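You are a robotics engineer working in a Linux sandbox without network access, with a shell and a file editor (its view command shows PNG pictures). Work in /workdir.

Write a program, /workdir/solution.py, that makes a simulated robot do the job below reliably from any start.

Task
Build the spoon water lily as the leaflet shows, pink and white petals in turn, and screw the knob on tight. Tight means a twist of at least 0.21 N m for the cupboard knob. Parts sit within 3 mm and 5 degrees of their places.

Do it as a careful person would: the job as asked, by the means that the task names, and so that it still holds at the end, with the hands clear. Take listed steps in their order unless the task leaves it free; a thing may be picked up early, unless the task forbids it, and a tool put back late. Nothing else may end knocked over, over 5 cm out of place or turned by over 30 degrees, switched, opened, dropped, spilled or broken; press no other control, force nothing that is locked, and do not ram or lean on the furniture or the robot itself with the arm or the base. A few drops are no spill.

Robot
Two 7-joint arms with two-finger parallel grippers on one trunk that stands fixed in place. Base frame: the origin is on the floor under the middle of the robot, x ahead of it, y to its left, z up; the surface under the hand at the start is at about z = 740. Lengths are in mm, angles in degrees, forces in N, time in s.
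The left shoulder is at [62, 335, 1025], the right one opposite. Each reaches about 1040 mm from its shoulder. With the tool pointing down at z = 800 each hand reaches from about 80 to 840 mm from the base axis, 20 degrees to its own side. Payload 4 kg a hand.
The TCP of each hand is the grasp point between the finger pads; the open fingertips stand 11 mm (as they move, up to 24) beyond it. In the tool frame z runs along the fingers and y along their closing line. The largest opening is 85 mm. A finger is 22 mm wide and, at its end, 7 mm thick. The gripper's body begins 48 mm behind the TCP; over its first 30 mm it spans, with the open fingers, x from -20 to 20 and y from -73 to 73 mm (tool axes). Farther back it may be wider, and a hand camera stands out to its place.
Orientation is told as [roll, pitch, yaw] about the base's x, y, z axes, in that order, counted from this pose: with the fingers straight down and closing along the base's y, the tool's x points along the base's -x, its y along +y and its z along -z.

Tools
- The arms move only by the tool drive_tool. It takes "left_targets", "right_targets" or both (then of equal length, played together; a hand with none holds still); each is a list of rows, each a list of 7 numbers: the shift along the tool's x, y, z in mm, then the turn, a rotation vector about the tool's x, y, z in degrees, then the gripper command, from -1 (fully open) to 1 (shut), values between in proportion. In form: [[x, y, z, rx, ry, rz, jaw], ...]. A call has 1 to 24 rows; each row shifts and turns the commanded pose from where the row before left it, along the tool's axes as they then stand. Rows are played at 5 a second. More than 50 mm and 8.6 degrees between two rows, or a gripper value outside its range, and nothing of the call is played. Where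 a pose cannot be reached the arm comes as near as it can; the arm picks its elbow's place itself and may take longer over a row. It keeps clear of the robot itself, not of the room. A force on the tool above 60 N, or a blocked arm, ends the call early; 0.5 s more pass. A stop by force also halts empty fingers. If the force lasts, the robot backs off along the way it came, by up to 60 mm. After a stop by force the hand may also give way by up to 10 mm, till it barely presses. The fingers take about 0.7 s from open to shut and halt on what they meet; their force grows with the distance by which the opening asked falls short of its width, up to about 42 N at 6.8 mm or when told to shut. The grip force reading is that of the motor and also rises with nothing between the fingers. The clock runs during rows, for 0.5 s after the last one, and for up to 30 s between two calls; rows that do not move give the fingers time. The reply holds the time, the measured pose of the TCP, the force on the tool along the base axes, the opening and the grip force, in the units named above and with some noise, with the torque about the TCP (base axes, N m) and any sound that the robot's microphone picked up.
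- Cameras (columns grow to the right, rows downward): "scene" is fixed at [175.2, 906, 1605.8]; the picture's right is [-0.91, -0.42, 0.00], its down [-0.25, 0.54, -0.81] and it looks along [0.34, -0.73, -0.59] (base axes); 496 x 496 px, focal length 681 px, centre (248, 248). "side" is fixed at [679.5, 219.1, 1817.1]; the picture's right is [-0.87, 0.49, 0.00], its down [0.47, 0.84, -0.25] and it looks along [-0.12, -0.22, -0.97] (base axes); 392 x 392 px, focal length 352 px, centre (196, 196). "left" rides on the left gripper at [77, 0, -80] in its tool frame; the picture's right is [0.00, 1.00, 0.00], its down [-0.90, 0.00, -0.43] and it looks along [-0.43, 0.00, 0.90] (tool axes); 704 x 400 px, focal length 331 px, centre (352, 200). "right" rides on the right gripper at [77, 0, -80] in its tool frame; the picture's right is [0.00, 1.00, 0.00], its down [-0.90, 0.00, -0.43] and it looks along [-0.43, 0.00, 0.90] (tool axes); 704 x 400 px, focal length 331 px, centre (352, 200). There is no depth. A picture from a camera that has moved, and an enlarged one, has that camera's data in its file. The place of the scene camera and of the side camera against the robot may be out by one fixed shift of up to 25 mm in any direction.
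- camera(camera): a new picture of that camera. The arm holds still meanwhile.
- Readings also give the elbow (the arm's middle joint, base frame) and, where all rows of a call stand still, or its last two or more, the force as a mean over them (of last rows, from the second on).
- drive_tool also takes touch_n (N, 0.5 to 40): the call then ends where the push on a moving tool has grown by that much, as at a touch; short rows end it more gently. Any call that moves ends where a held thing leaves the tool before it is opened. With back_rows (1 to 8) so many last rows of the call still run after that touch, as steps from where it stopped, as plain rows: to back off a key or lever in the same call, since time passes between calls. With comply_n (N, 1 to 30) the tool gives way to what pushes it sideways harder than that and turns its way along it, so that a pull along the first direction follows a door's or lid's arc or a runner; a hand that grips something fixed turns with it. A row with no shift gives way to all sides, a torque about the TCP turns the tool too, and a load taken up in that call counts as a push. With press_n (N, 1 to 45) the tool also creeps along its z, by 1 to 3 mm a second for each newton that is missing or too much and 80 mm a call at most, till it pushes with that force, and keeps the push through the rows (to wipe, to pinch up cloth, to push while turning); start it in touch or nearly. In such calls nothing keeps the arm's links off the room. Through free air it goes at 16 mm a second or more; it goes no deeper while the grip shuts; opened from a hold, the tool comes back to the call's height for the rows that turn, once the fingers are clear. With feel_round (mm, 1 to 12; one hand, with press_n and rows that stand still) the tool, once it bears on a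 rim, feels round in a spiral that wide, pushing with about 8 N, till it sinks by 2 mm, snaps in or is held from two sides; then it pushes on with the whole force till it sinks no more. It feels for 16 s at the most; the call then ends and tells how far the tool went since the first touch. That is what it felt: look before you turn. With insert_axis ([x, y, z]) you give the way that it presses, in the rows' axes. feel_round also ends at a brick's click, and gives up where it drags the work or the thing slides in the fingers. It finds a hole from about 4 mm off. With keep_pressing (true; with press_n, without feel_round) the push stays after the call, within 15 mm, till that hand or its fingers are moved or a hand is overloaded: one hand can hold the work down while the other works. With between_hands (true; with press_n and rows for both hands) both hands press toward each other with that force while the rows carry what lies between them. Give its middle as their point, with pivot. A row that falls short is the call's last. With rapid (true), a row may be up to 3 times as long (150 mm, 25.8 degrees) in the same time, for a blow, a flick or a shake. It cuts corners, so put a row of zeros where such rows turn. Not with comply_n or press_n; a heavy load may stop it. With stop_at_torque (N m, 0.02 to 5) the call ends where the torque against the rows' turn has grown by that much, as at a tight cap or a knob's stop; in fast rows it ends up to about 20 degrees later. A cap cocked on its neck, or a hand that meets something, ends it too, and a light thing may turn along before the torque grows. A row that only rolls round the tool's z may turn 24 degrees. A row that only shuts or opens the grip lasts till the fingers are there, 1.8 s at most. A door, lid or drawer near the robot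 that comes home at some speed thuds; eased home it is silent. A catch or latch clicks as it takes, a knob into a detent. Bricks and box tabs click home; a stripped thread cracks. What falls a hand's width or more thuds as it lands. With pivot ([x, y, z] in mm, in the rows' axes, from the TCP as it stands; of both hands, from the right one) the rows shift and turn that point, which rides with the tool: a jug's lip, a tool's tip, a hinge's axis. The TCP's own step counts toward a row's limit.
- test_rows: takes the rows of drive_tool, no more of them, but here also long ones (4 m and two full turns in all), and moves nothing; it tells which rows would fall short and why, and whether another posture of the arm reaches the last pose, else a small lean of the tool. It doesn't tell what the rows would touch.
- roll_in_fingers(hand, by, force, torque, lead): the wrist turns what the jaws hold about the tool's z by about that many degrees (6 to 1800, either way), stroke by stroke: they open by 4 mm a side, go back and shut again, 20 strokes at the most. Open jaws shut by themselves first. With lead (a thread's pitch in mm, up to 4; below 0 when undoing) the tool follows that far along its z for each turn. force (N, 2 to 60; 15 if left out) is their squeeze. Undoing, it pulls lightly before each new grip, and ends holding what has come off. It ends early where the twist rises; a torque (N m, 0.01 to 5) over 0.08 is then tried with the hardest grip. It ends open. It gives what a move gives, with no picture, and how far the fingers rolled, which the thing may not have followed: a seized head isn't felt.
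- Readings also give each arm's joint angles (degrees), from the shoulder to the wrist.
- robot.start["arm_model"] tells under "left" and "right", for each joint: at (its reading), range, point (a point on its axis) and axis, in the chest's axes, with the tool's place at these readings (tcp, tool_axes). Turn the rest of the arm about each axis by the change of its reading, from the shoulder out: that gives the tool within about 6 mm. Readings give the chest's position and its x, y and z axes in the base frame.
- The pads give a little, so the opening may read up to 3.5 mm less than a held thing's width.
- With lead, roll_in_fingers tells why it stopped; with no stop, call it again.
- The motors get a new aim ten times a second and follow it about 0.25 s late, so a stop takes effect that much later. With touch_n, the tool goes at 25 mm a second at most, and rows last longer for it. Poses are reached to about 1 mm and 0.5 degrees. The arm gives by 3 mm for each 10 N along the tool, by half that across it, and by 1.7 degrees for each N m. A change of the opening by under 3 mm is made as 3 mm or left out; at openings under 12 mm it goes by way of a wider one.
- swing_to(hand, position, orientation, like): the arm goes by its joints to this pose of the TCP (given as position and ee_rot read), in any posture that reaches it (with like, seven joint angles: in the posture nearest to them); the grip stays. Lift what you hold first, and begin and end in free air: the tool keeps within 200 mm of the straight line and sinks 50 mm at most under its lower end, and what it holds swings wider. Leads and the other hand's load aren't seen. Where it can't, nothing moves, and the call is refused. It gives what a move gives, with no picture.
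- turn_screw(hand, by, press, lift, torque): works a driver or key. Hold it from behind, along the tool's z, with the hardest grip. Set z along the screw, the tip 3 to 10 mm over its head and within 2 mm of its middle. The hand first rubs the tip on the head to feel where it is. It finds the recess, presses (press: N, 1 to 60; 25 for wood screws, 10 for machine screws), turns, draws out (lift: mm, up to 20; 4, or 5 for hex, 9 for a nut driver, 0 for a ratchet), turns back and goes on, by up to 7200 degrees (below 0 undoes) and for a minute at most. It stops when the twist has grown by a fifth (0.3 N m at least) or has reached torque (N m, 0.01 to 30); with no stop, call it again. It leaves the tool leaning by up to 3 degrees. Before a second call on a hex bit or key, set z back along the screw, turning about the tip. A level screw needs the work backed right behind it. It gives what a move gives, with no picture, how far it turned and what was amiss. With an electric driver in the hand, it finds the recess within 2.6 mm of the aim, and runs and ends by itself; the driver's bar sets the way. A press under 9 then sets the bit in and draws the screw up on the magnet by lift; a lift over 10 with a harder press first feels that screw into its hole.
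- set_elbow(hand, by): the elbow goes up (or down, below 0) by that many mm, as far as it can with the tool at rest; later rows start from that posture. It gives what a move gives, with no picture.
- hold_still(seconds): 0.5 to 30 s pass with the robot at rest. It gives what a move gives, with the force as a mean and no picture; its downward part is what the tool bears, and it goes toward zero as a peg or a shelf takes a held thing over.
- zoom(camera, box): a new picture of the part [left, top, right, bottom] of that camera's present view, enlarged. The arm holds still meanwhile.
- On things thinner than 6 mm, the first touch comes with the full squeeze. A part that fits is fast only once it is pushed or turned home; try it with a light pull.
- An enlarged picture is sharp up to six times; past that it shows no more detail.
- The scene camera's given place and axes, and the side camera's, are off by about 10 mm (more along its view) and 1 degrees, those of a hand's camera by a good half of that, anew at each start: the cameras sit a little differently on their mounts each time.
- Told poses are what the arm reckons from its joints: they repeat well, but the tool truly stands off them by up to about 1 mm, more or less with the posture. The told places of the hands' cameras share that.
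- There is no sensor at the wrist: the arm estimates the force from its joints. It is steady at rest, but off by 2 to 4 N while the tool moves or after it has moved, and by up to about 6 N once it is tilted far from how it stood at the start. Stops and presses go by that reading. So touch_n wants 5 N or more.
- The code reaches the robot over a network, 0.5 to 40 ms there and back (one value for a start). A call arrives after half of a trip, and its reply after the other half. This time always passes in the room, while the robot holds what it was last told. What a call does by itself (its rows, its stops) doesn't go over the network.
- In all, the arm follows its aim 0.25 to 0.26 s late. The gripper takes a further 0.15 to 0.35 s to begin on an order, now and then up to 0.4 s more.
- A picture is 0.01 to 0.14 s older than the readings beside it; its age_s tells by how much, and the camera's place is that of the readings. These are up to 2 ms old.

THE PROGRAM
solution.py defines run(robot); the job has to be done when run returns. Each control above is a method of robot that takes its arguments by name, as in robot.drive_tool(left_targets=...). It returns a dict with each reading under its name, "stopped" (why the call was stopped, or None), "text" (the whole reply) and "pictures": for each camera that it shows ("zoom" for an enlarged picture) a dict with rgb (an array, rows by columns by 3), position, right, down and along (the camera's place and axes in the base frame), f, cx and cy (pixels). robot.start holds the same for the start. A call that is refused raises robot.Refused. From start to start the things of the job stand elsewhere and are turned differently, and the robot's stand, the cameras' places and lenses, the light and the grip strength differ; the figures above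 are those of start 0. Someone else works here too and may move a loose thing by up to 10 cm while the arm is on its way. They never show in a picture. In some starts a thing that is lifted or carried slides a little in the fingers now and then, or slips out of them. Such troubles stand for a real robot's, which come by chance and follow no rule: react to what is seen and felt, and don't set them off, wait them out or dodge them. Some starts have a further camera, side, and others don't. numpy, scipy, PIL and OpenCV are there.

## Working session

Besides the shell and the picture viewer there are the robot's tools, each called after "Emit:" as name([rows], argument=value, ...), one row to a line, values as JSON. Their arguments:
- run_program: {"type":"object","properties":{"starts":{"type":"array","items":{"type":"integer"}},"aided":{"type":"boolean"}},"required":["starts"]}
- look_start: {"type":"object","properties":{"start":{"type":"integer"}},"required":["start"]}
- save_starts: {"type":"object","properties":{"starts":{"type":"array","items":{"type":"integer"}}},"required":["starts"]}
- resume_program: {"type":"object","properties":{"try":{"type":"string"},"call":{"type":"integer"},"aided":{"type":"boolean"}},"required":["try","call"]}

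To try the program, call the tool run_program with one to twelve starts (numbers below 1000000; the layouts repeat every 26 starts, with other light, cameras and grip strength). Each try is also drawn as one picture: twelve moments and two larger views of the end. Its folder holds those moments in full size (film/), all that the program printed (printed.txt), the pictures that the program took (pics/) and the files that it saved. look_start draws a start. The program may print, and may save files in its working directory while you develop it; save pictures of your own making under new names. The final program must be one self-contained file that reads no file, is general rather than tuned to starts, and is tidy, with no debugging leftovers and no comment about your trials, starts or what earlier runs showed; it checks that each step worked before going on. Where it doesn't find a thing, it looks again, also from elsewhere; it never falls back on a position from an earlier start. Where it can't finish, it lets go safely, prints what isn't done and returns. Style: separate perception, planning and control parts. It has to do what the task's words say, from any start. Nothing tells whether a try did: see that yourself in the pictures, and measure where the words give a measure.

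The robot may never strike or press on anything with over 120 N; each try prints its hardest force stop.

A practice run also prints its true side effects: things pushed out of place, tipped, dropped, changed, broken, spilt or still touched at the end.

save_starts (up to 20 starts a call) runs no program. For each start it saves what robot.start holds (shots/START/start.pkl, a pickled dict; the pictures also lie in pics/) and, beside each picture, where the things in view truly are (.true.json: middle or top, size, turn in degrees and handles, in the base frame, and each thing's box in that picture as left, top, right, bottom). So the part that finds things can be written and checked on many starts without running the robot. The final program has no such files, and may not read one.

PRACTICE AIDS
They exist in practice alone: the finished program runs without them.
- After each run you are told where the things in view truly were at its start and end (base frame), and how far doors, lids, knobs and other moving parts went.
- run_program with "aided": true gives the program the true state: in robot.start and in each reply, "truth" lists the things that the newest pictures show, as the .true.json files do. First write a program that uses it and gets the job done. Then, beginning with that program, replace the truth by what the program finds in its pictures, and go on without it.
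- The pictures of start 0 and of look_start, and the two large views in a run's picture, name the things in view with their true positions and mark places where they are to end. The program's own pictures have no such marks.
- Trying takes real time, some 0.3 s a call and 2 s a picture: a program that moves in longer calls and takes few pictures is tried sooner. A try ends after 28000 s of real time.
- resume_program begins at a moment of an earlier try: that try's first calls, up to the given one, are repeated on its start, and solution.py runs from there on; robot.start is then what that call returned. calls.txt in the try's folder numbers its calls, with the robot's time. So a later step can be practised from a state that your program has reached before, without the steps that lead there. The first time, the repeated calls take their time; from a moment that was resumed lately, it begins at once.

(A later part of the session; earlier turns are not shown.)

```bash
cd /workdir && cat src/h_skills.py
```

```text
# ======================================================================================
# Control: getting about and looking round
# ======================================================================================

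class Mover:
    """Moves one hand at a time over the table; the other one waits at its side."""

    # for each hand: y of the camera, and y of the middle of its picture
    STATIONS = {"right": ((-390, -465), (-220, -240), (-40, -40)), "left": ((470, 520), (280, 295), (100, 100))}
    # height, yaw, and the angles aside and up at which a thing shows
    ORBIT = ((245, 90, 0, 0), (245, 80, 28, 12), (420, 0, 0, 15), (245, 0, 28, 12), (245, 0, -28, 12),
             (245, -75, 0, 15))

    def __init__(self, robot):
        readings, self.world = dict(robot.start), World()
        self.hands = {name: Hand(robot, name, readings, self.world.ground) for name in PARKED}
        self.hand = self.hands["left"]
        self.world.ground.glance([hand.view_from(hand.lens) for hand in self.hands.values()])
        self.planner = Planner(self.world, {name: hand.arm for name, hand in self.hands.items()})

    def router(self):
        body = hand_points(round(self.hand.opening), True)
        if self.world.held:
            body = np.vstack([body, self.world.held.points])
        return Router(self.hand.arm, body, self.planner.heights())

    def rise(self):
        """Lifts the hand to cruising height."""
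        top = self.router().overhead([self.hand.pose])
        self.hand.move(top[0] if top else raised(self.hand.pose, 60))

    def travel(self, *path):
        """Brings the hand to cruising height over the beginning of a path."""
        self.rise()
        router = self.router()
        top = router.overhead(path)
        postures = top and router.swings(self.hand.posture, top[1])
        expect(postures, "the arm finds no way there", NoWay)
        for posture in postures[:-1]:
            self.hand.swing(posture)
        self.hand.swing(postures[-1], top[0])

    def lower(self, tool):
        self.hand.move(tool, pace=10, touch_n=14)

    def go_to_best(self, tools, costs=0.0):
        """Goes to the best of some poses in the free air; returns whether it reaches any."""
        for tool in itertools.islice(self.router().ranked(tools, self.hand.posture, costs), 4):
            with contextlib.suppress(NoWay):
                self.travel(tool)
                return True
        return False

    def park(self):
        side = PARKED[self.hand.name]
        if np.linalg.norm((side - self.hand.pose[:3, 3])[:2]) > 10 or self.hand.pose[2, 3] < side[2] - 10:
            options = list(itertools.product((0, 50, 100), (90 * self.hand.side, 180)))
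            tools = [shift(side + higher * Z) @ turn(Z, yaw) @ TOOL_DOWN for higher, yaw in options]
            expect(self.go_to_best(tools, np.array(options)[:, 0] / 100), "the hand can't be parked")

    def use(self, name):
        if name != self.hand.name:
            self.park()
            self.hand = self.hands[name]

    def station_view(self, y, middle):
        camera = camera_pose([520, y, TABLE + 410], [600, middle, TABLE], self.hand.side * Y)
        self.travel(camera @ inverse(CAMERA_MOUNT))
        return self.hand.look_sharply()

    def calibrate(self):
        """Measures where the camera sits on the hand, by looking at one thing with the wrist turned many ways."""
        def awkwardness(thing):
            return (np.linalg.norm(thing.centre[:2] - [540, 200 * self.hand.side]) / 800 - thing.score
                    + sum(same_place(thing, other) for other in tried) + (tilt_of(thing.pose) > 90))

        tried = []
        for station in self.STATIONS[self.hand.name][1:] * 2:
            view = self.station_view(*station)
            found = [thing for thing, _ in sightings(view, ["pink spoon", "teaspoon", "large hub", "small hub"], [])]
            if found:
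                tried.append(min(found, key=awkwardness))
                if self.calibrate_on(tried[-1]):
                    return
        raise Setback(f"the {self.hand.name} camera could not be calibrated")

    def calibrate_on(self, thing):
        hand, marks, miss = self.hand, [], np.inf
        for height, yaw, aside, up in self.ORBIT:
            if self.go_to_best([looking_down(thing.centre, height, hand.side * yaw - 90, hand.side * aside, up)]):
                view = hand.look(thing.points, 25)
                guesses = [shift(offset) @ thing.pose for offset in corners((-10, 0, 10), (-10, 0, 10), [0])]
                fit = best_fit(thing.solid, guesses, [view], [8, 8, 8, 2, 2, 4], (3, 1.5, 0.8, 0.4, 0.3))
                if fit.score > FOUND:
                    seen = inverse(view.camera) @ fit.pose
                    marks.append((view.tool, place(seen, centre_of(thing.kind))))
                    hand.mount, miss = fit_mount(marks)
                    thing.pose = view.tool @ hand.mount @ seen
        if len(marks) < len(self.ORBIT) - 1 or miss > 0.7:
            hand.mount = CAMERA_MOUNT
        return hand.mount is not CAMERA_MOUNT

    def survey(self):
        views = []
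        for name, stations in self.STATIONS.items():
            self.use(name)
            self.rise()
            self.hand.grip(WIDEST)
            if self.hand.mount is CAMERA_MOUNT:
                self.calibrate()
            views += [self.station_view(*station) for station in stations]
        self.world.survey(views)

    def view_over(self, point, height=290.0, side=None):
        """A sharp view of a point from about straight above, or from a side; None if there is none."""
        self.rise()
        if not self.world.held:
            self.hand.grip(WIDEST)
        inward = unit((self.hand.arm.shoulder - point) * [1, 1, 0])
        top = point + height * Z + (0 if side is None else place(turn(Z, side), 0.45 * height * X))
        options = list(itertools.product((0, 60, 120, 200), range(0, 360, 45)))
        tools = [camera_pose(top + back * inward, point, turn(Z, yaw)[:3, 0]) @ turn(X, -10) @ inverse(CAMERA_MOUNT)
                 for back, yaw in options]
        return self.hand.look_sharply() if self.go_to_best(tools, np.array(options)[:, 0] / 200) else None

    def look_over(self, point, height=290.0, sides=(90, -90)):
        """Brings what is known of a place up to date, with the hand on its side of the table."""
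        if not self.world.held and point[1] * self.hand.side < -150:
            self.use("left" if point[1] > 0 else "right")
        views = [self.view_over(point, height, side) for side in sides]
        if any(views):
            self.world.review([view for view in views if view])

    def load(self):
        """The held thing as something that may stand before the lens."""
        held = self.world.held
        return [(held.solid, self.hand.pose @ held.pose)] if held else []

    def find_lily(self):
        for side in (None, 180, 90, -90):
            view = self.view_over(self.world.crown.centre, 330, side)
            if view and self.world.follow_lily([view], self.load()):
                return
        raise Setback("the lily is nowhere to be seen")


# ======================================================================================
# Control: taking parts, building them in and putting them down
# ======================================================================================

class Handler(Mover):
    HOVER, NEAR = 35.0, 13.0
    TIGHT = 0.21                # N m

    def __init__(self, robot):
        super().__init__(robot)
        self.grasp = None
        self.firm = False       # whether the present hold is good for building the thing in
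        self.gripped = None     # how the held thing sat in the fingers when it last slid or was taken
        self.aim = None         # the tool's pose for the grasp or the seat at hand
        self.lost_at = None     # where a thing was last known to be
        self.twist = 0.0        # what the knob has been tightened with

    def obstacles(self, *without):
        """All that may hide something from the camera at present."""
        return as_obstacles(self.world.others(*without)) + ([] if self.world.held in without else self.load())

    def lose(self, thing, why):
        self.lost_at = thing.centre
        self.world.forget(thing)
        raise Setback(f"the {thing.kind} {why}")

    def reach_for(self, pick):
        """Brings the fingertips to just before a thing."""
        self.use(pick.hand)
        hand, world, thing, grasp = self.hand, self.world, pick.thing, pick.grasp
        planned, self.aim = self.planner.pick_cost(hand.name, thing, grasp), thing.pose @ grasp.tool
        self.rise()
        hand.grip(grasp.opening)
        self.travel(raised(thing.pose @ grasp.tool, self.HOVER), thing.pose @ grasp.tool)
        self.lost_at = thing.centre
        world.review([hand.look()])
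        expect(thing in world.things, f"the {thing.kind} is no longer where it was")
        if thing in world.lily:
            self.lower(raised(thing.pose @ grasp.tool, self.HOVER))
            self.measure_base(world.crown, [hand.look(world.crown.points, 10)], 3.0)
        else:
            self.close_in(thing, grasp)
        expect(self.planner.pick_cost(hand.name, thing, grasp) < max(planned + 1, Planner.DETOUR),
               f"there is less room round the {thing.kind} than it seemed")
        hand.settle(grasp.backed(thing.pose @ grasp.tool, 8), fingertip(grasp.width) * Z)

    def seize(self, pick):
        self.reach_for(pick)
        hand, thing, grasp = self.hand, pick.thing, pick.grasp
        hand.line(thing.pose @ grasp.tool, pace=2, still=1, touch_n=7)
        if np.linalg.norm((hand.pose - thing.pose @ grasp.tool)[:3, 3]) > 2.5:
            self.lose(thing, "can't be reached: the fingers met something")
        hand.grip(0)
        if not -6 < hand.opening - grasp.width < 2.5 or hand.opening < 1.5:
            hand.grip(grasp.opening)
            hand.move(grasp.backed(hand.pose, self.NEAR))
            self.lose(thing, "is not between the fingers as it should be")
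        self.world.forget(thing)

    def take(self, pick):
        self.seize(pick)
        self.grasp, self.firm, self.gripped = pick.grasp, pick.grasp.firm, inverse(self.hand.pose) @ pick.thing.pose
        self.world.held, self.lost_at = Thing(pick.thing.kind, self.gripped), None
        self.hand.move(raised(self.hand.pose, self.HOVER), pace=15)
        self.aim = None
        self.check_hold()

    def drag(self, pick):
        """Moves the lily or a rack just over the table."""
        self.seize(pick)
        hand, world, start = self.hand, self.world, self.hand.pose
        if not hand.line(raised(start, 4), pace=2):
            hand.line(shift(pick.pull) @ raised(start, 4), pace=3, still=1, touch_n=15)
        pull = (hand.pose - start)[:3, 3] * [1, 1, 0]
        hand.line(shift(pull) @ start, pace=2, still=2)
        hand.grip(pick.grasp.opening)
        world.moved[pick.thing.kind] += pull
        if pick.thing in world.lily:
            world.move_lily(pick.thing, shift(pull) @ pick.thing.pose)
        else:
            world.loose.append(Thing(pick.thing.kind, shift(pull) @ pick.thing.pose))
        hand.move(raised(hand.pose, 2 * self.HOVER), pace=10)
        self.aim = self.lost_at = None
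        self.look_over(pick.thing.centre, 330.0)

    def push(self, pick):
        """Pushes a spoon over the table with the shut fingers."""
        self.reach_for(pick)
        hand, thing = self.hand, pick.thing
        hand.move(thing.pose @ pick.grasp.tool, pace=2, still=1, touch_n=7)
        self.world.forget(thing)
        hand.line(shift(pick.pull) @ thing.pose @ pick.grasp.tool, pace=4, touch_n=9)
        hand.line(shift(-5 * unit(pick.pull)) @ hand.pose, pace=5, touch_n=9)
        self.planner.failures[hand.name].append(self.aim)
        self.aim, self.lost_at = None, thing.centre + pick.pull
        hand.move(raised(hand.pose, self.HOVER), pace=10)

    def close_in(self, thing, grasp):
        """Comes down to just before a thing, measuring it on the way."""
        self.lower(raised(grasp.backed(thing.pose @ grasp.tool, self.NEAR), self.HOVER - self.NEAR))
        views = [self.hand.look(thing.points, 10)]
        seen = refit_lying(thing, views[0], views, (2, 1, 0.5, 0.3), self.world.others(thing))
        if seen.score < FOUND:
            self.lose(thing, "is no longer where it was")
        if not grasp.width:
            otherwise = np.linalg.norm(seen.centre - thing.centre) > 6
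            pose = shift((seen.centre - thing.centre) * [1, 1, 0]) @ thing.pose
        elif "spoon" in thing.kind:
            otherwise, pose = gap_between(thing, seen.pose) > 8, seen.pose
        else:
            otherwise = angle_between(seen.pose[:3, 2], thing.pose[:3, 2]) > 12
            pose = shift(seen.centre - thing.centre) @ thing.pose
        thing.pose = seen.pose if otherwise else pose
        expect(not otherwise, f"the {thing.kind} lies otherwise than it seemed")
        self.lower(grasp.backed(thing.pose @ grasp.tool, self.NEAR))
        if grasp.width:
            views, others = views + [self.hand.look(thing.points)], self.obstacles(thing)
            if fit_solid(thing.solid, pose, views[1:], lying_slack(thing, 1), (1, 0.5), others).score < 0.35:
                self.lose(thing, "is no longer where it was")
            thing.pose = fit_solid(thing.solid, pose, views, lying_slack(thing, 1.5), (1.5, 0.7, 0.4, 0.3), others).pose

    def check_hold(self):
        """Measures how the held thing sits in the fingers. If it has slid and little of it shows,
        the hold is no longer trusted."""
        hand, held = self.hand, self.world.held
        views, others = [hand.look(place(hand.pose, held.points), 8)], self.obstacles(held)
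        expect(self.is_holding(), f"the {held.kind} has slipped out")
        slack, blurs = [1, 1, 1, 3, 3, 3] if "spoon" in held.kind else [2, 2, 2, 3, 4, 3], (2, 1, 0.5, 0.3)
        fit = fit_solid(held.solid, hand.pose @ self.gripped, views, slack, blurs, others)
        if fit.score < 0.6:
            tips = shift(0, 0, fingertip(self.grasp.width) - 3)
            guesses = [hand.pose @ shift(x, 0, z) @ tips @ turn(Y, angle) @ inverse(tips) @ self.gripped
                       for x, z, angle in itertools.product((-5, 0, 5), (-5, 0, 5), range(-24, 25, 12))]
            other = best_fit(held.solid, guesses, views, [2, 2, 2, 3, 4, 3], blurs, others)
            fit = other if other.score > fit.score + 0.15 and other.count > 0.75 * fit.count else fit
        held.pose = inverse(hand.pose) @ fit.pose
        slid = gap_between(held, self.gripped)
        if fit.score < 0.45 or (slid > 5 and fit.count < 60):
            self.firm = False
        elif slid > 2.5 and fit.count >= 60:
            self.gripped = held.pose

    def is_holding(self):
        return self.hand.opening > max(self.grasp.width - 7, 1.0)

    def tool_for(self, seat, height=0.0):
        return raised(seat.pose, height) @ inverse(self.world.held.pose)

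    def height_over(self, seat):
        return (self.hand.pose @ self.world.held.pose - seat.pose)[2, 3]

    def choose_seat(self, seats):
        return self.planner.best_seat(self.hand.name, self.world.held, self.grasp.width, seats)

    def let_go(self, rise):
        """Opens the fingers and backs away; returns the thing at the place where it was left."""
        hand, thing = self.hand, Thing(self.world.held.kind, self.hand.pose @ self.world.held.pose)
        hand.grip(max(self.grasp.width + 6, 14))
        self.world.held, self.lost_at = None, thing.centre
        hand.move(self.grasp.backed(hand.pose, self.NEAR), pace=5)
        hand.move(raised(hand.pose, rise - self.NEAR), pace=15)
        return thing

    def put_down(self, wanted):
        """Lays the held thing on a free spot, so that it can be taken anew for a wanted seat."""
        kind = self.world.held.kind
        choices = (seats + [Seat(raised(seat.pose, 7), seat.rise, cost=seat.cost + 4) for seat in seats]
                   for seats in self.planner.resting_seats(kind, wanted))
        seat = next(filter(None, map(self.choose_seat, choices)), None)
        expect(seat, f"there is no place to put the {kind} down")
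        self.travel(self.tool_for(seat, seat.rise), self.tool_for(seat))
        self.lower(self.tool_for(seat, seat.rise))
        self.check_hold()
        if not self.hand.line(self.tool_for(seat, 10), pace=5, touch_n=10):
            self.hand.line(self.tool_for(seat, 0.3), pace=2, still=1, touch_n=6)
        self.let_go(self.HOVER)

    def peek(self, seat):
        """Looks past the held thing at the place where it is to go in."""
        hand, base, router = self.hand, seat.base, self.router()
        top = router.overhead([self.tool_for(seat, seat.rise), self.tool_for(seat)])
        expect(top, "the arm finds no way to the lily")
        mouth = place(seat.pose, ring(5, seat.entry, 8))
        body = place(base.pose, base.solid.pieces[0].points[::3]) + 3 * Z
        offsets = np.vstack([np.zeros(3), *(ring(radius, 0, 8) for radius in (30, 55, 80))])
        costs = []
        for offset in offsets:
            view = hand.view_from(hand.lens, shift(offset) @ top[0])
            others = [(self.world.held.solid, view.tool @ self.world.held.pose)]
            costs.append(np.linalg.norm(offset) / 150 - 2 * view.shows(body, others, 3).mean()
                         - 2 * view.shows(mouth, others + as_obstacles(self.world.built("large hub", "small hub")), -0.5).mean())
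        expect(self.go_to_best([shift(offset) @ top[0] for offset in offsets], np.array(costs)),
               "the arm finds no way to the lily")
        view = hand.look(base.points, 10)
        self.measure_base(base, [view], 3.0)

    def measure_base(self, base, views, doubt):
        slack = doubt * np.array([1, 1, 0.3, 0.05, 0.05, 1.5])
        fit = fit_solid(base.solid, base.pose, views, slack, (doubt, 1, 0.5, 0.3), self.obstacles(base))
        if fit.score < 0.45:
            self.find_lily()
            raise Setback(f"the {base.kind} is not where it was")
        self.world.move_lily(base, fit.pose)

    def seat_now(self, slots):
        """The best seat for the held part, rather in one of these slots."""
        seats = seats_for(self.world.held.kind, self.world)
        for seat in seats:
            seat.cost = 0.0 if seat.slot in slots else 3.0
        return self.choose_seat(seats)

    def build_in(self, wanted):
        """Puts the held part into the lily; returns whether it can be brought there as it is held."""
        slots = [seat.slot for seat in wanted]
        seat = self.seat_now(slots)
        if seat:
            self.peek(seat)
            self.check_hold()
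            seat = self.seat_now([seat.slot])
        if not seat or not self.firm or (self.world.held.kind == "knob" and not self.holds_squarely()):
            return False
        self.aim = self.tool_for(seat)
        self.approach(seat)
        seat = self.insert(seat)
        if self.world.held.kind == "knob":
            self.screw_on()
        else:
            thing = self.let_go(self.HOVER)
            expect(self.confirm(thing.kind, [seat], [self.hand.look(thing.points)]),
                   f"the {thing.kind} does not sit in its place")
        self.aim = self.lost_at = None
        return True

    def holds_squarely(self):
        """Whether the held part's axis is that of the tool."""
        pose = self.world.held.pose
        return abs(pose[0, 3]) < 1.5 and abs(pose[0, 2]) < np.sin(np.radians(4))

    def approach(self, seat):
        hover = self.tool_for(seat, seat.rise)
        top = self.router().overhead([hover, self.tool_for(seat)])
        expect(top, "the arm finds no way to the lily")
        if np.linalg.norm(rotation_vector(inverse(self.hand.pose) @ top[0])) < 15:
            self.hand.move(top[0], pace=20)
        else:
            self.travel(hover, self.tool_for(seat))
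        self.lower(hover)

    def insert(self, seat):
        """Brings the held part down into its seat; returns that seat as last measured."""
        hand, held, base = self.hand, self.world.held, seat.base
        for attempt in range(3):
            self.check_hold()
            expect(self.firm, f"the {held.kind} has slid in the fingers")
            if seat.slot is not None:
                self.measure_base(base, [hand.look(base.points)], 1.0)
                seat = slot_seat(base, seat.slot)
            hand.move(self.tool_for(seat, seat.entry + 3), pace=10, touch_n=10)
            hand.settle(self.tool_for(seat, seat.entry + 3), held.pose[:3, 3])
            hand.line(self.tool_for(seat, -4), pace=3, touch_n=7)
            expect(self.is_holding(), f"the {held.kind} has slipped out")
            if attempt and self.height_over(seat) > 1.5:
                hand.play([[0] * 6] * 5, press_n=8, feel_round=3, insert_axis=hand.downward)
            if self.height_over(seat) < 1.5:
                return seat
            hand.move(raised(hand.pose, seat.rise - self.height_over(seat)), pace=8)
        self.firm = False
        raise Setback(f"the {held.kind} does not go in")

    def confirm(self, kind, seats, views):
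        """Checks that a part sits in one of these seats, if need be from other sides as well."""
        enough = 0.68 if "spoon" in kind else FOUND
        for side in (None, 90, -90, 180):
            if views:
                fits = [fit_solid(SHAPES[kind], seat.pose, views[-2:], [1.5, 1.5, 1.5, 2, 3, 3], (2, 1, 0.5, 0.3),
                                  self.obstacles()) for seat in seats]
                fit, seat = max(zip(fits, seats), key=lambda pair: pair[0].score)
                off = inverse(seat.pose) @ fit.pose
                level = tilt_of(off) < (6 if "spoon" in kind else 12)
                if fit.score > enough and np.linalg.norm(off[:3, 3]) < 3 and level and kind != "knob":
                    pose = fit.pose if "spoon" in kind else seat.pose @ turn(Z, heading(off[:, 0]))
                    self.world.lily.append(Thing(kind, pose))
                    return True
            if side != 180:
                views = views + list(filter(None, [self.view_over(Thing(kind, seats[0].pose).centre, 220, side)]))
        if views and fit.score > enough:
            self.world.loose.append(Thing(kind, fit.pose))
        return False

    def screw_on(self):
        """Turns the knob down its thread and tightens it. The hand is set square anew after every two turns."""
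        hand, square, turns, twists = self.hand, self.hand.pose, 0.0, [0.0]
        while max(twists) < self.TIGHT + 0.03 and len(twists) < 5 and turns < 24:
            angle, stopped = hand.roll(by=720, force=15, torque=0.3, lead=KNOB_LEAD)
            turns += angle / 360
            hand.grip(self.grasp.opening)
            hand.move(raised(square, -min(turns * KNOB_LEAD, KNOB_TRAVEL)) @ turn(Z, -40), touch_n=12)
            if stopped or turns * KNOB_LEAD > KNOB_TRAVEL + 3:
                twists.append(self.tighten())
        self.twist = max(twists)
        self.world.lily.append(self.let_go(self.HOVER))

    def tighten(self):
        """Turns the knob on with the hardest grip, by one of its lobes at the most; returns the greatest twist,
        taken as a mean over some steps and set against that of the same steps in the free air."""
        twists, means = self.hand.twists(2.0), []
        free = np.mean(list(itertools.islice(twists, 10)))
        self.hand.grip(0)
        expect(self.is_holding(), "the knob has come off")
        borne = list(itertools.islice(twists, 7))
        while len(borne) < 24 and max(means, default=0) < self.TIGHT + 0.07:
            borne.append(next(twists))
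            means.append(np.mean(borne[-8:]) - free)
        self.hand.grip(self.grasp.opening)
        return max(means)
```

```bash
cd /workdir && cat src/i_job.py src/g_hand.py src/f_route.py
```

```text
# ======================================================================================
# The job
# ======================================================================================

class GiveUp(Exception):
    """The job can't be finished."""


class Job(Handler):
    """The leaflet's steps in their order."""

    PATIENCE = 14               # moves and tries for one part
    VANTAGES = [np.array([x, y, TABLE]) for y in (-450, -150, 150, 450) for x in (400, 720)]

    def lacking(self, kinds):
        return [kind for kind in kinds if len(self.world.built(kind)) < LOOKS[kind].count]

    def next_kinds(self):
        return next(filter(None, map(self.lacking, STEPS)), [])

    def do(self):
        while self.next_kinds():
            self.persist(self.advance)
        if self.twist < self.TIGHT:
            raise GiveUp("the knob does not get tight")

    def persist(self, step):
        """Repeats a step till it tells that it has worked."""
        for _ in range(self.PATIENCE):
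            try:
                if step():
                    return
            except Setback as setback:
                print(f"Trying again: {setback}.")
                self.recover()
        raise GiveUp("a step keeps failing")

    def recover(self):
        self.hand.rest(1.0)
        if self.aim is not None:
            self.planner.failures[self.hand.name].append(self.aim)
            self.aim = None
        if self.world.held and not self.is_holding():
            self.lost_at = place(self.hand.pose, self.world.held.centre) * [1, 1, 0] + (TABLE + 10) * Z
            self.world.held = None

    def advance(self):
        """One move toward the next part's being built in; returns whether it is."""
        world, kinds, built = self.world, self.next_kinds(), len(self.world.lily)
        if world.held:
            return self.deliver(seats_for(world.held.kind, world) if world.held.kind in kinds else [])
        self.find(kinds)
        if kinds == ["stand"]:
            world.lily = world.lying("stand")
            world.forget(world.crown)
        if len(world.lily) > built:
            return True
        pick = self.choose_pick(kinds)
        if pick.pull is not None:
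            (self.drag if pick.grasp.width else self.push)(pick)
            return False
        self.take(pick)
        self.firm &= pick.direct
        return self.deliver(pick.seats)

    def deliver(self, wanted):
        """Builds the held part in, or else puts it down at a better place."""
        if wanted and self.firm and self.build_in(wanted):
            return True
        self.put_down(wanted)
        return False

    def choose_pick(self, kinds):
        pick = ((self.lacking(SPOONS) and self.planner.stand_pick())
                or (self.world.built("large hub") and self.planner.clearing_pick())
                or self.planner.next_pick(kinds, self.hand.name))
        if not pick:
            self.lose(self.world.lying(*kinds)[0], "can't be taken as it seems to lie")
        return pick

    def find(self, kinds):
        """Looks for what has been lost, and makes sure that all parts of these kinds are known."""
        def lacks(some):
            return sorted(set(some) & set(self.world.missing()))

        if self.world.ground.edges is None:
            self.survey()
        if self.lost_at is not None:
            if self.world.lily and np.linalg.norm((self.lost_at - self.world.crown.centre)[:2]) < 100:
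                for kind in lacks(kinds):
                    self.confirm(kind, seats_for(kind, self.world), [])
            for point in [self.lost_at, *(self.lost_at + ring(130, 0, 4))]:
                if lacks(PARTS):
                    self.look_over(point)
            self.lost_at = None
        for point in self.world.ground.unknown_places()[:4] + self.VANTAGES:
            if lacks(kinds):
                self.look_over(point, 340.0)
        if lacks(kinds):
            self.world.vanished.clear()
            self.survey()
        if lacks(kinds):
            raise GiveUp(f"a {lacks(kinds)[0]} is nowhere to be seen")

    def withdraw(self):
        """Puts down what the hand holds, and clears the table; returns whether that is done."""
        if self.world.held:
            self.put_down([])
        self.park()
        return True


def run(robot):
    job = Job(robot)
    try:
        job.do()
        print(f"The lily is built, and its knob is tightened with about {job.twist:.2f} N m.")
    except GiveUp as reason:
        print(f"Stopped: {reason}. Not built in: {', '.join(job.lacking(PARTS)) or 'nothing'}.")
    try:
        job.persist(job.withdraw)
    except GiveUp:
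        print("The hand could not be brought to its side.")


# ======================================================================================
# Control: one hand's moves, grip and camera
# ======================================================================================

class Setback(Exception):
    """A step has not worked; the job may go on after a new look."""


class NoWay(Setback):
    """The arm can't get to where it is wanted."""


def expect(condition, otherwise, setback=Setback):
    if not condition:
        raise setback(otherwise)


class Hand:
    """One arm of the robot, as it last reported itself."""

    GIVE = 1.7                  # degrees for each N m

    def __init__(self, robot, name, readings, ground):
        self.robot, self.name, self.readings = robot, name, readings
        self.arm = Arm(robot.start, name, ground)
        self.mount, self.side = CAMERA_MOUNT, np.sign(PARKED[name][1])
        self.jaw = 1 - 2 * min(self.opening / WIDEST, 1)
        self.lens = robot.start["pictures"][name]

    def reading(self, what):
        return self.readings[f"{self.name}_{what}"]

    @property
    def pose(self):
        return pose_from_reading(self.reading("position"), self.reading("ee_rot"))

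    @property
    def posture(self):
        return np.array(self.reading("joint angles"))

    @property
    def opening(self):
        return float(self.reading("width"))

    @property
    def force(self):
        return np.array(self.reading("force"))

    @property
    def downward(self):
        """Straight down, in the tool's axes."""
        return (-self.pose[2, :3]).tolist()

    def call(self, control, **arguments):
        reply = getattr(self.robot, control)(**arguments)
        self.readings.update(reply)
        return reply

    def play(self, rows, **options):
        """Plays rows of six numbers with the present grip; returns why they were stopped, if so."""
        rows = [[*map(float, row), self.jaw] for row in rows]
        for first in range(0, len(rows), 24):
            reply = self.call("drive_tool", **{f"{self.name}_targets": rows[first:first + 24]}, **options)
            if reply["stopped"]:
                return reply["stopped"]
        return None

    def line(self, target, pace=30.0, still=0, **options):
        """Moves the tool straight to a pose, by at most pace mm a row, then rests some rows."""
        way = inverse(self.pose) @ target
        count = int(max(np.linalg.norm(way[:3, 3]) / pace, np.linalg.norm(rotation_vector(way)) / 7)) + 1
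        stations = [blend(np.eye(4), way, k / count) for k in range(count + 1)]
        steps = [inverse(a) @ b for a, b in zip(stations, stations[1:])]
        return self.play([[*step[:3, 3], *rotation_vector(step)] for step in steps] + [[0] * 6] * still, **options)

    def settle(self, target, point=(0, 0, 0), tolerance=0.4):
        """Corrects the tool's pose till a point that rides on it is where the target puts it."""
        for _ in range(5):
            miss = np.linalg.norm(place(self.pose, point) - place(target, point))
            if miss < tolerance and np.linalg.norm(rotation_vector(inverse(self.pose) @ target)) < 0.6:
                break
            self.line(blend(self.pose, target, 1.0 if miss > 2 else 0.75), pace=10, still=2)

    def move(self, target, **options):
        """A straight move that should meet nothing."""
        if np.linalg.norm(target - self.pose) > 0.05:
            stopped = self.line(target, **options)
            expect(not stopped, f"a move was stopped: {stopped}")

    def swing(self, posture, target=None, halvings=3):
        """Goes by the joints to a posture, in shorter swings if need be."""
        target = self.arm.forward(posture[None])[0][0] if target is None else target
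        position, orientation = reading_from_pose(target)
        try:
            stopped = self.call("swing_to", hand=self.name, position=position, orientation=orientation,
                                like=posture.tolist())["stopped"]
            expect(not stopped, f"a swing was stopped: {stopped}")
        except self.robot.Refused as refusal:
            expect(halvings, f"a swing was refused: {refusal}", NoWay)
            self.swing((self.posture + posture) / 2, None, halvings - 1)
            self.swing(posture, target, halvings - 1)

    def rest(self, seconds=0.5):
        self.call("hold_still", seconds=seconds)

    def grip(self, opening):
        jaw = float(np.clip(1 - 2 * opening / WIDEST, -1, 1))
        if jaw != self.jaw:
            self.jaw = jaw
            self.play([[0] * 6])

    def roll(self, **arguments):
        """Turns what is between the fingers stroke by stroke; returns how far, and why that stopped, if so."""
        reply = self.call("roll_in_fingers", hand=self.name, **arguments)
        self.jaw = 1 - 2 * self.opening / WIDEST
        return abs(reply["fingers rolled"]), reply["stopped"]

    def twists(self, step):
        """Rolls the wrist on by steps; after each, yields the torque against it. That is the mean of two rough
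        measures, the arm's own estimate and how far it gives, and has an offset."""
        aim = self.pose
        while True:
            self.play([[0, 0, 0, 0, 0, step]] + [[0] * 6] * 2)
            aim = aim @ turn(Z, step)
            behind = rotation_vector(inverse(self.pose) @ aim)[2]
            yield (behind / self.GIVE - self.pose[:3, 2] @ self.reading("ft_torque")) / 2

    def view_from(self, picture, tool=None):
        return View(picture, self.pose if tool is None else tool, self.mount, fingers_solid(round(self.opening)))

    def look(self, points=None, margin=6.0):
        """A picture of the hand's camera, enlarged on the given points with a margin in mm."""
        self.rest()
        whole = self.view_from(self.lens)
        if points is not None:
            pixels = np.clip(whole.project(points), 0, whole.size)
            span = np.ptp(pixels, axis=0) + 2 * margin * whole.scale_at(np.mean(points, axis=0))
            size = whole.size * max((span / whole.size).max(), 1 / 6)
            if size[0] < 0.9 * whole.size[0]:
                first = np.clip((pixels.min(0) + pixels.max(0) - size) / 2, 0, whole.size - size)
                box = [*first.tolist(), *(first + size).tolist()]
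                return self.view_from(self.robot.zoom(camera=self.name, box=box)["pictures"]["zoom"])
        return self.view_from(self.robot.camera(camera=self.name)["pictures"][self.name])

    def look_sharply(self):
        """The whole picture of the hand's camera, put together from enlarged quarters."""
        self.rest()
        picture = self.robot.camera(camera=self.name)["pictures"][self.name]
        height, width = np.array(picture["rgb"].shape[:2]) // 2
        boxes = [np.array([left, top, left + width, top + height]).tolist() for top in (0, height) for left in (0, width)]
        tiles = [self.robot.zoom(camera=self.name, box=box)["pictures"]["zoom"] for box in boxes]
        return self.view_from(sharpened(picture, tiles))


# ======================================================================================
# Planning: ways through the free air
# ======================================================================================

def camera_pose(eye, target, top):
    """Looking from the eye at the target, with the picture's top toward that side."""
    along = unit(np.array(target, float) - eye)
    right = unit(np.cross(along, top))
    return frame(np.c_[right, np.cross(along, right), along], eye)


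def looking_down(point, height, yaw, aside=0.0, up=15.0):
    """The tool's pose with its camera straight over a point, which shows off the picture's middle."""
    return shift(point + height * Z) @ turn(Z, yaw) @ turn(X, 180 - up) @ turn(Y, aside) @ inverse(CAMERA_MOUNT)


class Router:
    """Ways for one hand. Its body is given by points in the tool's frame, a held thing's included."""

    CRUISE = TABLE + 135
    LIFT = np.array([0, -1.0, 0, 0, 0, 0, 0])
    FOLD = np.array([0, -1.0, 0, 1.5, 0, -0.5, 0])
    LONGEST_SWING = np.array([45, 45, 45, 45, 45, 45, 150])

    def __init__(self, arm, body, heights):
        self.arm, self.body, self.heights = arm, body, heights

    def line_is_free(self, first, last, margin):
        count = int(np.linalg.norm((last - first)[:3, 3]) / 8) + 1
        return all(self.heights.clears(place(blend(first, last, k / count), self.body), margin)
                   for k in range(1, count + 1))

    def overhead(self, path):
        """The pose at cruising height that leads straight to a path, and the posture there; or None."""
        tool = path[0]
        rise = max(self.CRUISE - place(tool, self.body)[:, 2].min(), 0)
        inward = unit((self.arm.shoulder - tool[:3, 3]) * [1, 1, 0])
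        tops = [shift(share * rise * (Z + slant * inward)) @ tool
                for share, slant in ((1, 0), (1, 0.2), (1, 0.5), (0.6, 0), (0.6, 0.5), (0.3, 0))]
        postures, strain = self.arm.postures_along([[top, *path] for top in tops])
        for k in np.argsort(strain + 0.5 * np.arange(len(tops))):
            if np.isfinite(strain[k]) and (k == 0 or self.line_is_free(tool, tops[k], Heights.TIGHT)):
                return tops[k], postures[k, 0]
        return None

    def swing_is_free(self, postures, margin):
        between = np.vstack([np.linspace(a, b, int(np.abs(b - a).max() / 2) + 2)
                             for a, b in zip(postures, postures[1:])])
        tools, joints, _, _ = self.arm.forward(between)
        bodies = self.body @ tools[:, :3, :3].transpose(0, 2, 1) + tools[:, None, :3, 3]
        points = np.hstack([bodies, forearm_points(joints)])
        if margin == Heights.NONE:
            points = points[:, self.heights.clears(points[0, :, None], margin)]
        floor, room = min(self.CRUISE, *bodies[[0, -1], :, 2].min(1)) - 12, self.arm.wall_room(between)
        return (bodies[..., 2].min() > floor and room.min() > min(room[0], room[-1], 95) - 25 + margin[0] / 2
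                and self.heights.clears(points, margin).all())

    def swings(self, first, last):
        """The postures through which the arm gets from one posture to another; or None."""
        plain = [[]] + [[first + size * way, last + size * way]
                        for size in (6, 12, 20, 30) for way in (self.LIFT, self.FOLD)]
        chance = np.random.default_rng(0)
        odd = [[first + chance.uniform() * (last - first) + size * chance.normal(size=7)]
               for size in np.linspace(5, 40, 500)]
        for margin, detour in itertools.chain(itertools.product((Heights.WIDE, Heights.ROOMY, Heights.NONE), plain),
                                              itertools.product((Heights.ROOMY, Heights.NONE), odd)):
            postures = [first, *detour, last]
            if all((self.arm.room(posture) > -4).all() for posture in detour) and self.swing_is_free(postures, margin):
                return [posture for a, b in zip(postures, postures[1:])
                        for posture in np.linspace(a, b, int((np.abs(b - a) / self.LONGEST_SWING).max()) + 2)[1:]]
        return None

    def ranked(self, tools, posture, costs=0.0):
        """Of some poses in the free air those that the arm reaches, the best first, weighing in the way there."""
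        postures, strain = self.arm.postures_along(np.array(tools)[:, None])
        costs = costs + strain / 3 + np.nan_to_num(np.abs(postures[:, 0] - posture).max(1)) / 400
        return (tools[k] for k in np.argsort(costs)
                if np.isfinite(costs[k]) and self.heights.clears(place(tools[k], self.body), Heights.ROOMY))
```

```bash
cd /workdir && cat st.py dev.py p1.py u10.py ex18.py sv.py u5.py lg.py ed.py; ls runs | tail -30
```

```text
from dev import *
def state(f):
    S=pickle.load(open(f,'rb')); w=World(); w.fixed,w.loose,w.lily=([Thing(*t) for t in S[k]] for k in('fixed','loose','lily')); w.ground.heights=S['H'].astype(np.float32); w.ground.edges=S['E']
    if S['E'] is not None: w.ground.walls=S['E'][S['E'][:,2]<-450]
    return w,Planner(w,{h:Arm(S['start'],h,w.ground) for h in('left','right')}),S
def pd(p): return f"{p[:3,3].round(1)} yaw{heading(p[:,0]):.1f} tilt{tilt_of(p):.1f}"
import glob,pickle
from mont import mont
exec(''.join(open(f).read() for f in sorted(glob.glob('/workdir/src/*.py'))))
np.set_printoptions(precision=2,suppress=True,linewidth=170)
def draw(view,solid,pose,col=(0,255,0),img=None,sp=1.0):
    img=view.rgb[:,:,::-1].copy() if img is None else img
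    l,d,o,t=solid.visible_edges(place(inverse(pose),view.eye),sp); P=place(pose,l)
    for u in view.project(P[view.shows(P)]): cv2.circle(img,(int(u[0]*16),int(u[1]*16)),8,col,-1,cv2.LINE_AA,4)
    return img
def start(s): return pickle.load(open(f'/workdir/shots/{s}/start.pkl','rb'))
from dev import *
import sys,time
def load(s):
    F,Lo,H,E=pickle.load(open(f'v/w{s}.pkl','rb')); w=World.__new__(World); w.fixed=[Thing(*t) for t in F]; w.loose=[Thing(*t) for t in Lo]; w.lily=[]; w.held=None; w.vanished=[]
    w.ground=Ground.__new__(Ground); w.ground.heights=H; w.ground.edges=E; w.ground.walls=E[E[:,2]<-450]; w.ground.grid=Grid(*ROOM,5.0); return w
def gdesc(p):
    T=p.thing.pose@p.grasp.tool; u=-p.grasp.tool[:3,2]
    return 'pitch %4.0f roll %3.0f w%2.0f lean %2.0f'%(np.degrees(np.arctan2(u[0],u[2])),np.degrees(np.arcsin(u[1])),p.grasp.width,angle_between(T[:3,2],-Z))
def sim(s,verbose=True):
    w=load(s); st=start(s); P=Planner(w,{h:Arm(st,h,w.ground) for h in('left','right')}); busy='left'
    stand,=w.lying('stand'); out=[]; t0=time.time(); p=P.stand_pick(stand)
    for n in range(5):
        if not p: break
        out.append(f'STAND:{p.thing.kind}{p.pull} {p.hand} {p.cost:.1f} {time.time()-t0:.0f}s')
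        if p.pull is not None: p.thing.pose=shift(p.pull)@p.thing.pose
        else: p.thing.pose=min(next(P.resting_seats(p.thing.kind,[],p.thing)),key=lambda s:s.cost).pose
        p=P.stand_pick(stand)
    w.loose.remove(stand); w.lily.append(stand)
    for kinds in(['tin'],['large hub'],['pink spoon','white spoon'],['small hub'],['teaspoon'],['disc'],['knob']):
        for n in range(24):
            if not w.lying(*kinds): break
            t=time.time(); p=(w.built('large hub') and P.clearing_pick()) or P.next_pick(kinds,busy)
            if p is None: out.append(f'STUCK {kinds} {[t.middle.round() for t in w.lying(*kinds)]}'); print(s,' '.join(out)); pickle.dump(([(t.kind,t.pose) for t in w.loose],[(t.kind,t.pose) for t in w.lily],kinds),open(f'v/stuck{s}.pkl','wb')); return
            if verbose: print(s,p.hand[0],p.thing.kind,p.thing.middle.round(),gdesc(p),'direct' if p.direct else 'RELAY','slot',p.seats and p.seats[0].slot,'cost %.1f %.1fs'%(p.cost,time.time()-t),flush=True)
            out.append(f"{p.hand[0] if p.direct else p.hand[0].upper()+('*' if p.seats else '+'+p.thing.kind[0])+('b' if p.grasp.width>20 and 'spoon' in p.thing.kind else '')}{p.cost:.1f}")
            busy=p.hand
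            if p.pull is not None: out[-1]+=f'DRAG{p.pull[:2].round()}'; p.thing.pose=shift(p.pull)@p.thing.pose; continue
            w.loose.remove(p.thing)
            if p.direct: w.lily.append(Thing(p.thing.kind,p.seats[0].pose))
            else:
                for n,R in enumerate(P.resting_seats(p.thing.kind,p.seats)):
                    c=P.seat_costs(p.thing.kind,[p.grasp],R,P.heights())[list(P.arms).index(p.hand),0]; k=c.argmin()
                    if np.isfinite(c.min()): break
                w.loose.append(Thing(p.thing.kind,R[k-k%(3 if n else 5) if 'spoon' in p.thing.kind else k].pose)); out[-1]+='@%.0f'%tilt_of(R[k].pose)
                if verbose: print('     to',R[k].pose[:3,3],'tilt %.0f'%tilt_of(R[k].pose))
        else: out.append('LOOP'); break
        out.append('|')
    print(s,' '.join(out),'%.0fs'%(time.time()-t0),flush=True)
if __name__=='__main__':
    if sys.argv[1]=='v': print(len(hand_points(20)),len(hand_points(20,True)),{k:(len(grasps_of(k)),sum(g.firm for g in grasps_of(k))) for k in('pink spoon','teaspoon','tin','disc')})
    for s in sys.argv[2:]: sim(int(s),sys.argv[1]=='v')
from sv import *
ims=[]
for s,i in pickle.load(open('v/cases.pkl','rb')):
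    w=load(s); P=Planner(w,{h:Arm(start(s),h,w.ground) for h in('left','right')}); t=w.loose[i]
    w.loose=[x for x in w.loose if x is t or x.kind not in (PARTS[1:5] if t.kind!='teaspoon' else PARTS[1:7])]
    st,=w.lying('stand'); w.loose.remove(st); w.lily.append(st)
    t0=time.time(); ps=P.pushes(t); t1=time.time()-t0; p=min(ps,key=lambda p:p.cost,default=None)
    r=P.relays(t,P.pick_costs(t,grasps_of(t.kind),P.heights(t)),[]); r=min(r,key=lambda p:p.cost,default=None)
    print(s,t.kind,'push',p and (round(p.cost,1),p.hand,p.pull.round(),gdesc(p)[-7:]),'%.0fs'%t1,'relay',r and (round(r.cost,1),gdesc(r)),flush=True)
    V=[v for v in views(s) if v.overlooks(t.centre[None])[0]]
    v=min(V,key=lambda v:np.linalg.norm(v.project(t.middle)-v.size/2)); u=v.project(t.middle); im=v.rgb[:,:,::-1].copy()
    if p:
        for sh,c in((0,(0,255,0)),(1,(255,0,0))): cv2.polylines(im,[v.project(place(shift(sh*p.pull)@t.pose@p.grasp.tool,corners([-11,11],[-7,7],[fingertip(0)])[[0,1,3,2]])).round().astype(np.int32)],True,c,2)
    im=cv2.getRectSubPix(im,(340,340),tuple(map(float,u))); cv2.putText(im,f'{s}',(2,14),0,.5,(0,0,255),1); ims.append(im)
while len(ims)%5: ims.append(ims[0]*0)
cv2.imwrite('v/kk.jpg',np.vstack([np.hstack(ims[i:i+5]) for i in range(0,len(ims),5)]))
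STEPS=(["stand"],["tin"],["large hub"],["small hub"],["disc"],["knob"])
_sf=seats_for
def seats_for(kind,world):
    if kind!='small hub': return _sf(kind,world)
    stand,=world.built('stand'); entry=ROD_TOP-STACK[kind]
    return [Seat(shift(stand.pose[:3,3]+STACK[kind]*Z)@turn(Z,a),entry+12,entry,stand) for a in range(0,360,30)]
Planner.clearing_pick=lambda s:None
_so=Job.screw_on; _n=[0]
def _screw(s):
    _n[0]+=1
    if _n[0]==1:
        h=s.hand; foot=h.pose@s.world.held.pose
        h.move(raised(h.pose,6)); T=foot@turn(Y,9)@inverse(s.world.held.pose)
        h.move(raised(T,6)); h.line(raised(T,-4),pace=2,touch_n=7); _log('   tilted',_pd(h.pose))
    _so(s)
Job.screw_on=_screw
from p1 import *
from truth import truth
def views(s): return [View(p,t,m,fingers_solid(85)) for p,t,m in pickle.load(open(f'v/views{s}.pkl','rb'))]
MID={'teaspoon':[28.6,0,17.5],'pink spoon':[39.6,0,20],'white spoon':[39.6,0,20],'stand':[0,0,55.5],'tin':[0,0,8],'large hub':[0,0,16],'small hub':[0,0,21.5]}
NAME={'lily stand':['stand'],'tart tin':['tin'],'soup spoon':['pink spoon','white spoon']}
def compare(s,w):
    out=[]
    for t in truth(s):
        c=[x for x in w.loose if x.kind in NAME.get(t['name'],[t['name']]) and x.kind in MID]
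        if not c: continue
        d=[place(x.pose,MID[x.kind])-t['centre'] for x in c]; k=int(np.argmin(np.linalg.norm(d,axis=1))); x=c[k]
        dt=tilt_of(x.pose)-t['tilt']
        out.append((np.linalg.norm(d[k]),dt,x.kind,d[k].round(1).tolist(),t['centre'],t['tilt'],round(x.score,2)))
    return out
if __name__=='__main__':
    for s in range(26):
        w=load(s); o=compare(s,w); print(s,'med %.1f'%np.median([a[0] for a in o]),'minscore %.2f'%min(t.score for t in w.loose),[(round(a[1]),)+a[2:] for a in o if a[0]>3.5 or abs(a[1])>8],[(t.kind,round(tilt_of(t.pose))) for t in w.loose if tilt_of(t.pose)>40])
from sv import *
import json,sys
from PIL import Image
from st import state
def pic(f):
    j=json.load(open(f[:-4]+'.json')); j['rgb']=np.array(Image.open(f).convert('RGB')); return j
def run_views(d,nums,mounts):
    V=[]
    for n,h in nums:
        p=pic(f'{d}/pics/{n:03d}_{h}.png'); t=[pic(f'{d}/pics/{n+k:03d}_zoom.png') for k in range(1,5)]
        cam=frame(np.array([p['right'],p['down'],p['along']]).T,p['position']); u,_,vt=np.linalg.svd(cam[:3,:3]); cam[:3,:3]=u@vt
        V.append((sharpened(p,t),cam@inverse(CAMERA_MOUNT),mounts[h]))
    return V
if __name__=='__main__':
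    w,_,S=state('runs/038_start38/state_0132.pkl')
    pickle.dump(run_views('runs/038_start38',[(60,'right'),(67,'right'),(75,'right'),(138,'left'),(145,'left'),(153,'left')],S['mounts']),open('v/views38.pkl','wb'))
    for v in views(38):
        for t,_ in sightings(v,['disc','knob'],[]):
            inside = ring(1, 0, 16) * [*LOOKS[t.kind].outline, 0] * 0.3 + centre_of(t.kind)
            print(t.kind,t.centre.round(),round(t.score,2),np.median(v.tones(place(t.pose, inside)[None])[0], axis=0) - v.table_tones)
import sys,re,glob
# condensed log: one line a part
BRIEF='-b' in sys.argv
for d in [a for a in sys.argv[1:] if a!='-b']:
    print('==',d); out=''
    for l in open(d+'/log.txt'):
        m=re.match(r'\[(\d+) (\d+)s\]\s+(\S+)\s*(.*)',l)
        if not m: out+='\n'+l.rstrip()[:160]; continue
        n,t,w,r=m.groups(); sc=re.search(r'score (\S+)',r); sc=sc.group(1)[1:] if sc else ''
        v=lambda k:[float(x) for x in re.search(k+r'=\[([^\]]*)\]',r).group(1).split()]
        f=lambda a:','.join('%.1f'%x for x in a); N=lambda a:sum(x*x for x in a)**.5
        if w=='TAKE':
            q=re.match(r'(\w)\w+ (.*?) \[(.*?)\] yaw(\S+) tilt(\S+) pitch(\S+) roll(\S+) w(\S+) lean(\S+) (\S+) slot (\S+) cost (\S+)',r).groups()
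            out+=f"\n{n} {q[0]} {q[1].split()[0]} ({','.join(x.split('.')[0] for x in q[2].split()[:2])}) t{float(q[4]):.0f} p{q[5]} l{q[8]}{' '+q[9]+' w'+q[7] if q[9]!='direct' else ''} s{q[10][0]} c{q[11]}"
        elif 'FAIL' in r: out+=f' {w}!{sc}'
        elif w in('close_in','check_hold','measure_base'):
            big=N(v('d'))>(3 if w=='close_in' else 1.8) or N(v('r'))>(8 if w=='close_in' else 3)
            if big or 'UNFIRM' in r or float('0'+sc)<.55: out+=(' UNFIRM' if 'UNFIRM' in r else '')+f" {w[:2]}{sc}[{f(v('d'))}|{f(v('r'))}]"
        elif w=='insert': out+=f" in[{f(v('d'))}]"
        elif w=='confirm': out+=f" ok{sc}[{f(v('d'))}|{N(v('r')[:2]):.1f}]"
        elif w in('take','look_over','let_go','at') and not(w=='look_over' and "'" in r): pass
        elif w=='call':
            if 'touch' in r.split('stopped:')[1][:70] and "'touch_n': 7" in r: out+=' T'
            else: out+=f'\n     {n} call '+re.sub(r'\s+',' ',r)[:230]
        elif w=='review' and BRIEF and not re.search(r'(^|; )-|tilt(1[0-9][0-9]|[4-9][0-9])',r): pass
        elif w=='calibrate_on': out+='\n  cal '+re.sub(r'\s+',' ',r[r.index('tilt'):]).replace('np.float64','')
        else: out+=f'\n     {n} {t}s {w} '+re.sub(r'\s+',' ',r)[:170]
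    L=out.strip('\n').split('\n')
    if BRIEF:
        plain=lambda l:re.fullmatch(r'\d+ \w \w+ \([^)]*\) t\d+ p\S+ l\d+ s\S c[0-2]\.\d( T| in\[[^]]*\]| ok\.[6-9]\d\[[^]]*\]| me\.\d+\[[^]]*\]| cl\.[6-9]\d\[[^]]*\])*',l) and ' ok' in l
        L=[l for l in L if not plain(l) and not(l.startswith('  cal') and 'True' in l) and 'roll_in_fingers' not in l and not re.search(r'(CLEAR|RELAY) w(8|10|31|52) s\S c[01]\.\d$',l) and not(' review ' in l and not re.search(r'(review|;) -|tilt(1[0-9][0-9]|[4-9][0-9])',l)) and not re.search(r'call drive_tool .{14} stopped: stopped in row \d+ .\w+ hand.: touch',l) and ' END ' not in l and not l.startswith(' in[')]
    print('\n'.join(L))
def edit(p,*pairs):
    p='/workdir/src/'+p; s=open(p).read()
    for a,b in pairs:
        if isinstance(a,tuple): i=s.index(a[0]); j=s.index(a[1],i) if a[1] else len(s); s=s[:i]+b+s[j:]
        else: assert s.count(a)==1,(p,a,s.count(a)); s=s.replace(a,b)
    open(p,'w').write(s)
034_start29
034_start31
034_start32
034_start34
034_start35
034_start36
034_start37
034_start39
036_start32
037_start32
038_start29
038_start34
038_start36
038_start38
039_start36
040_start36
041_start36
042_start36
043_start57
043_start58
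043_start60
043_start61
043_start63
043_start65
043_start66
043_start67
043_start68
043_start69
043_start73
043_start75
```

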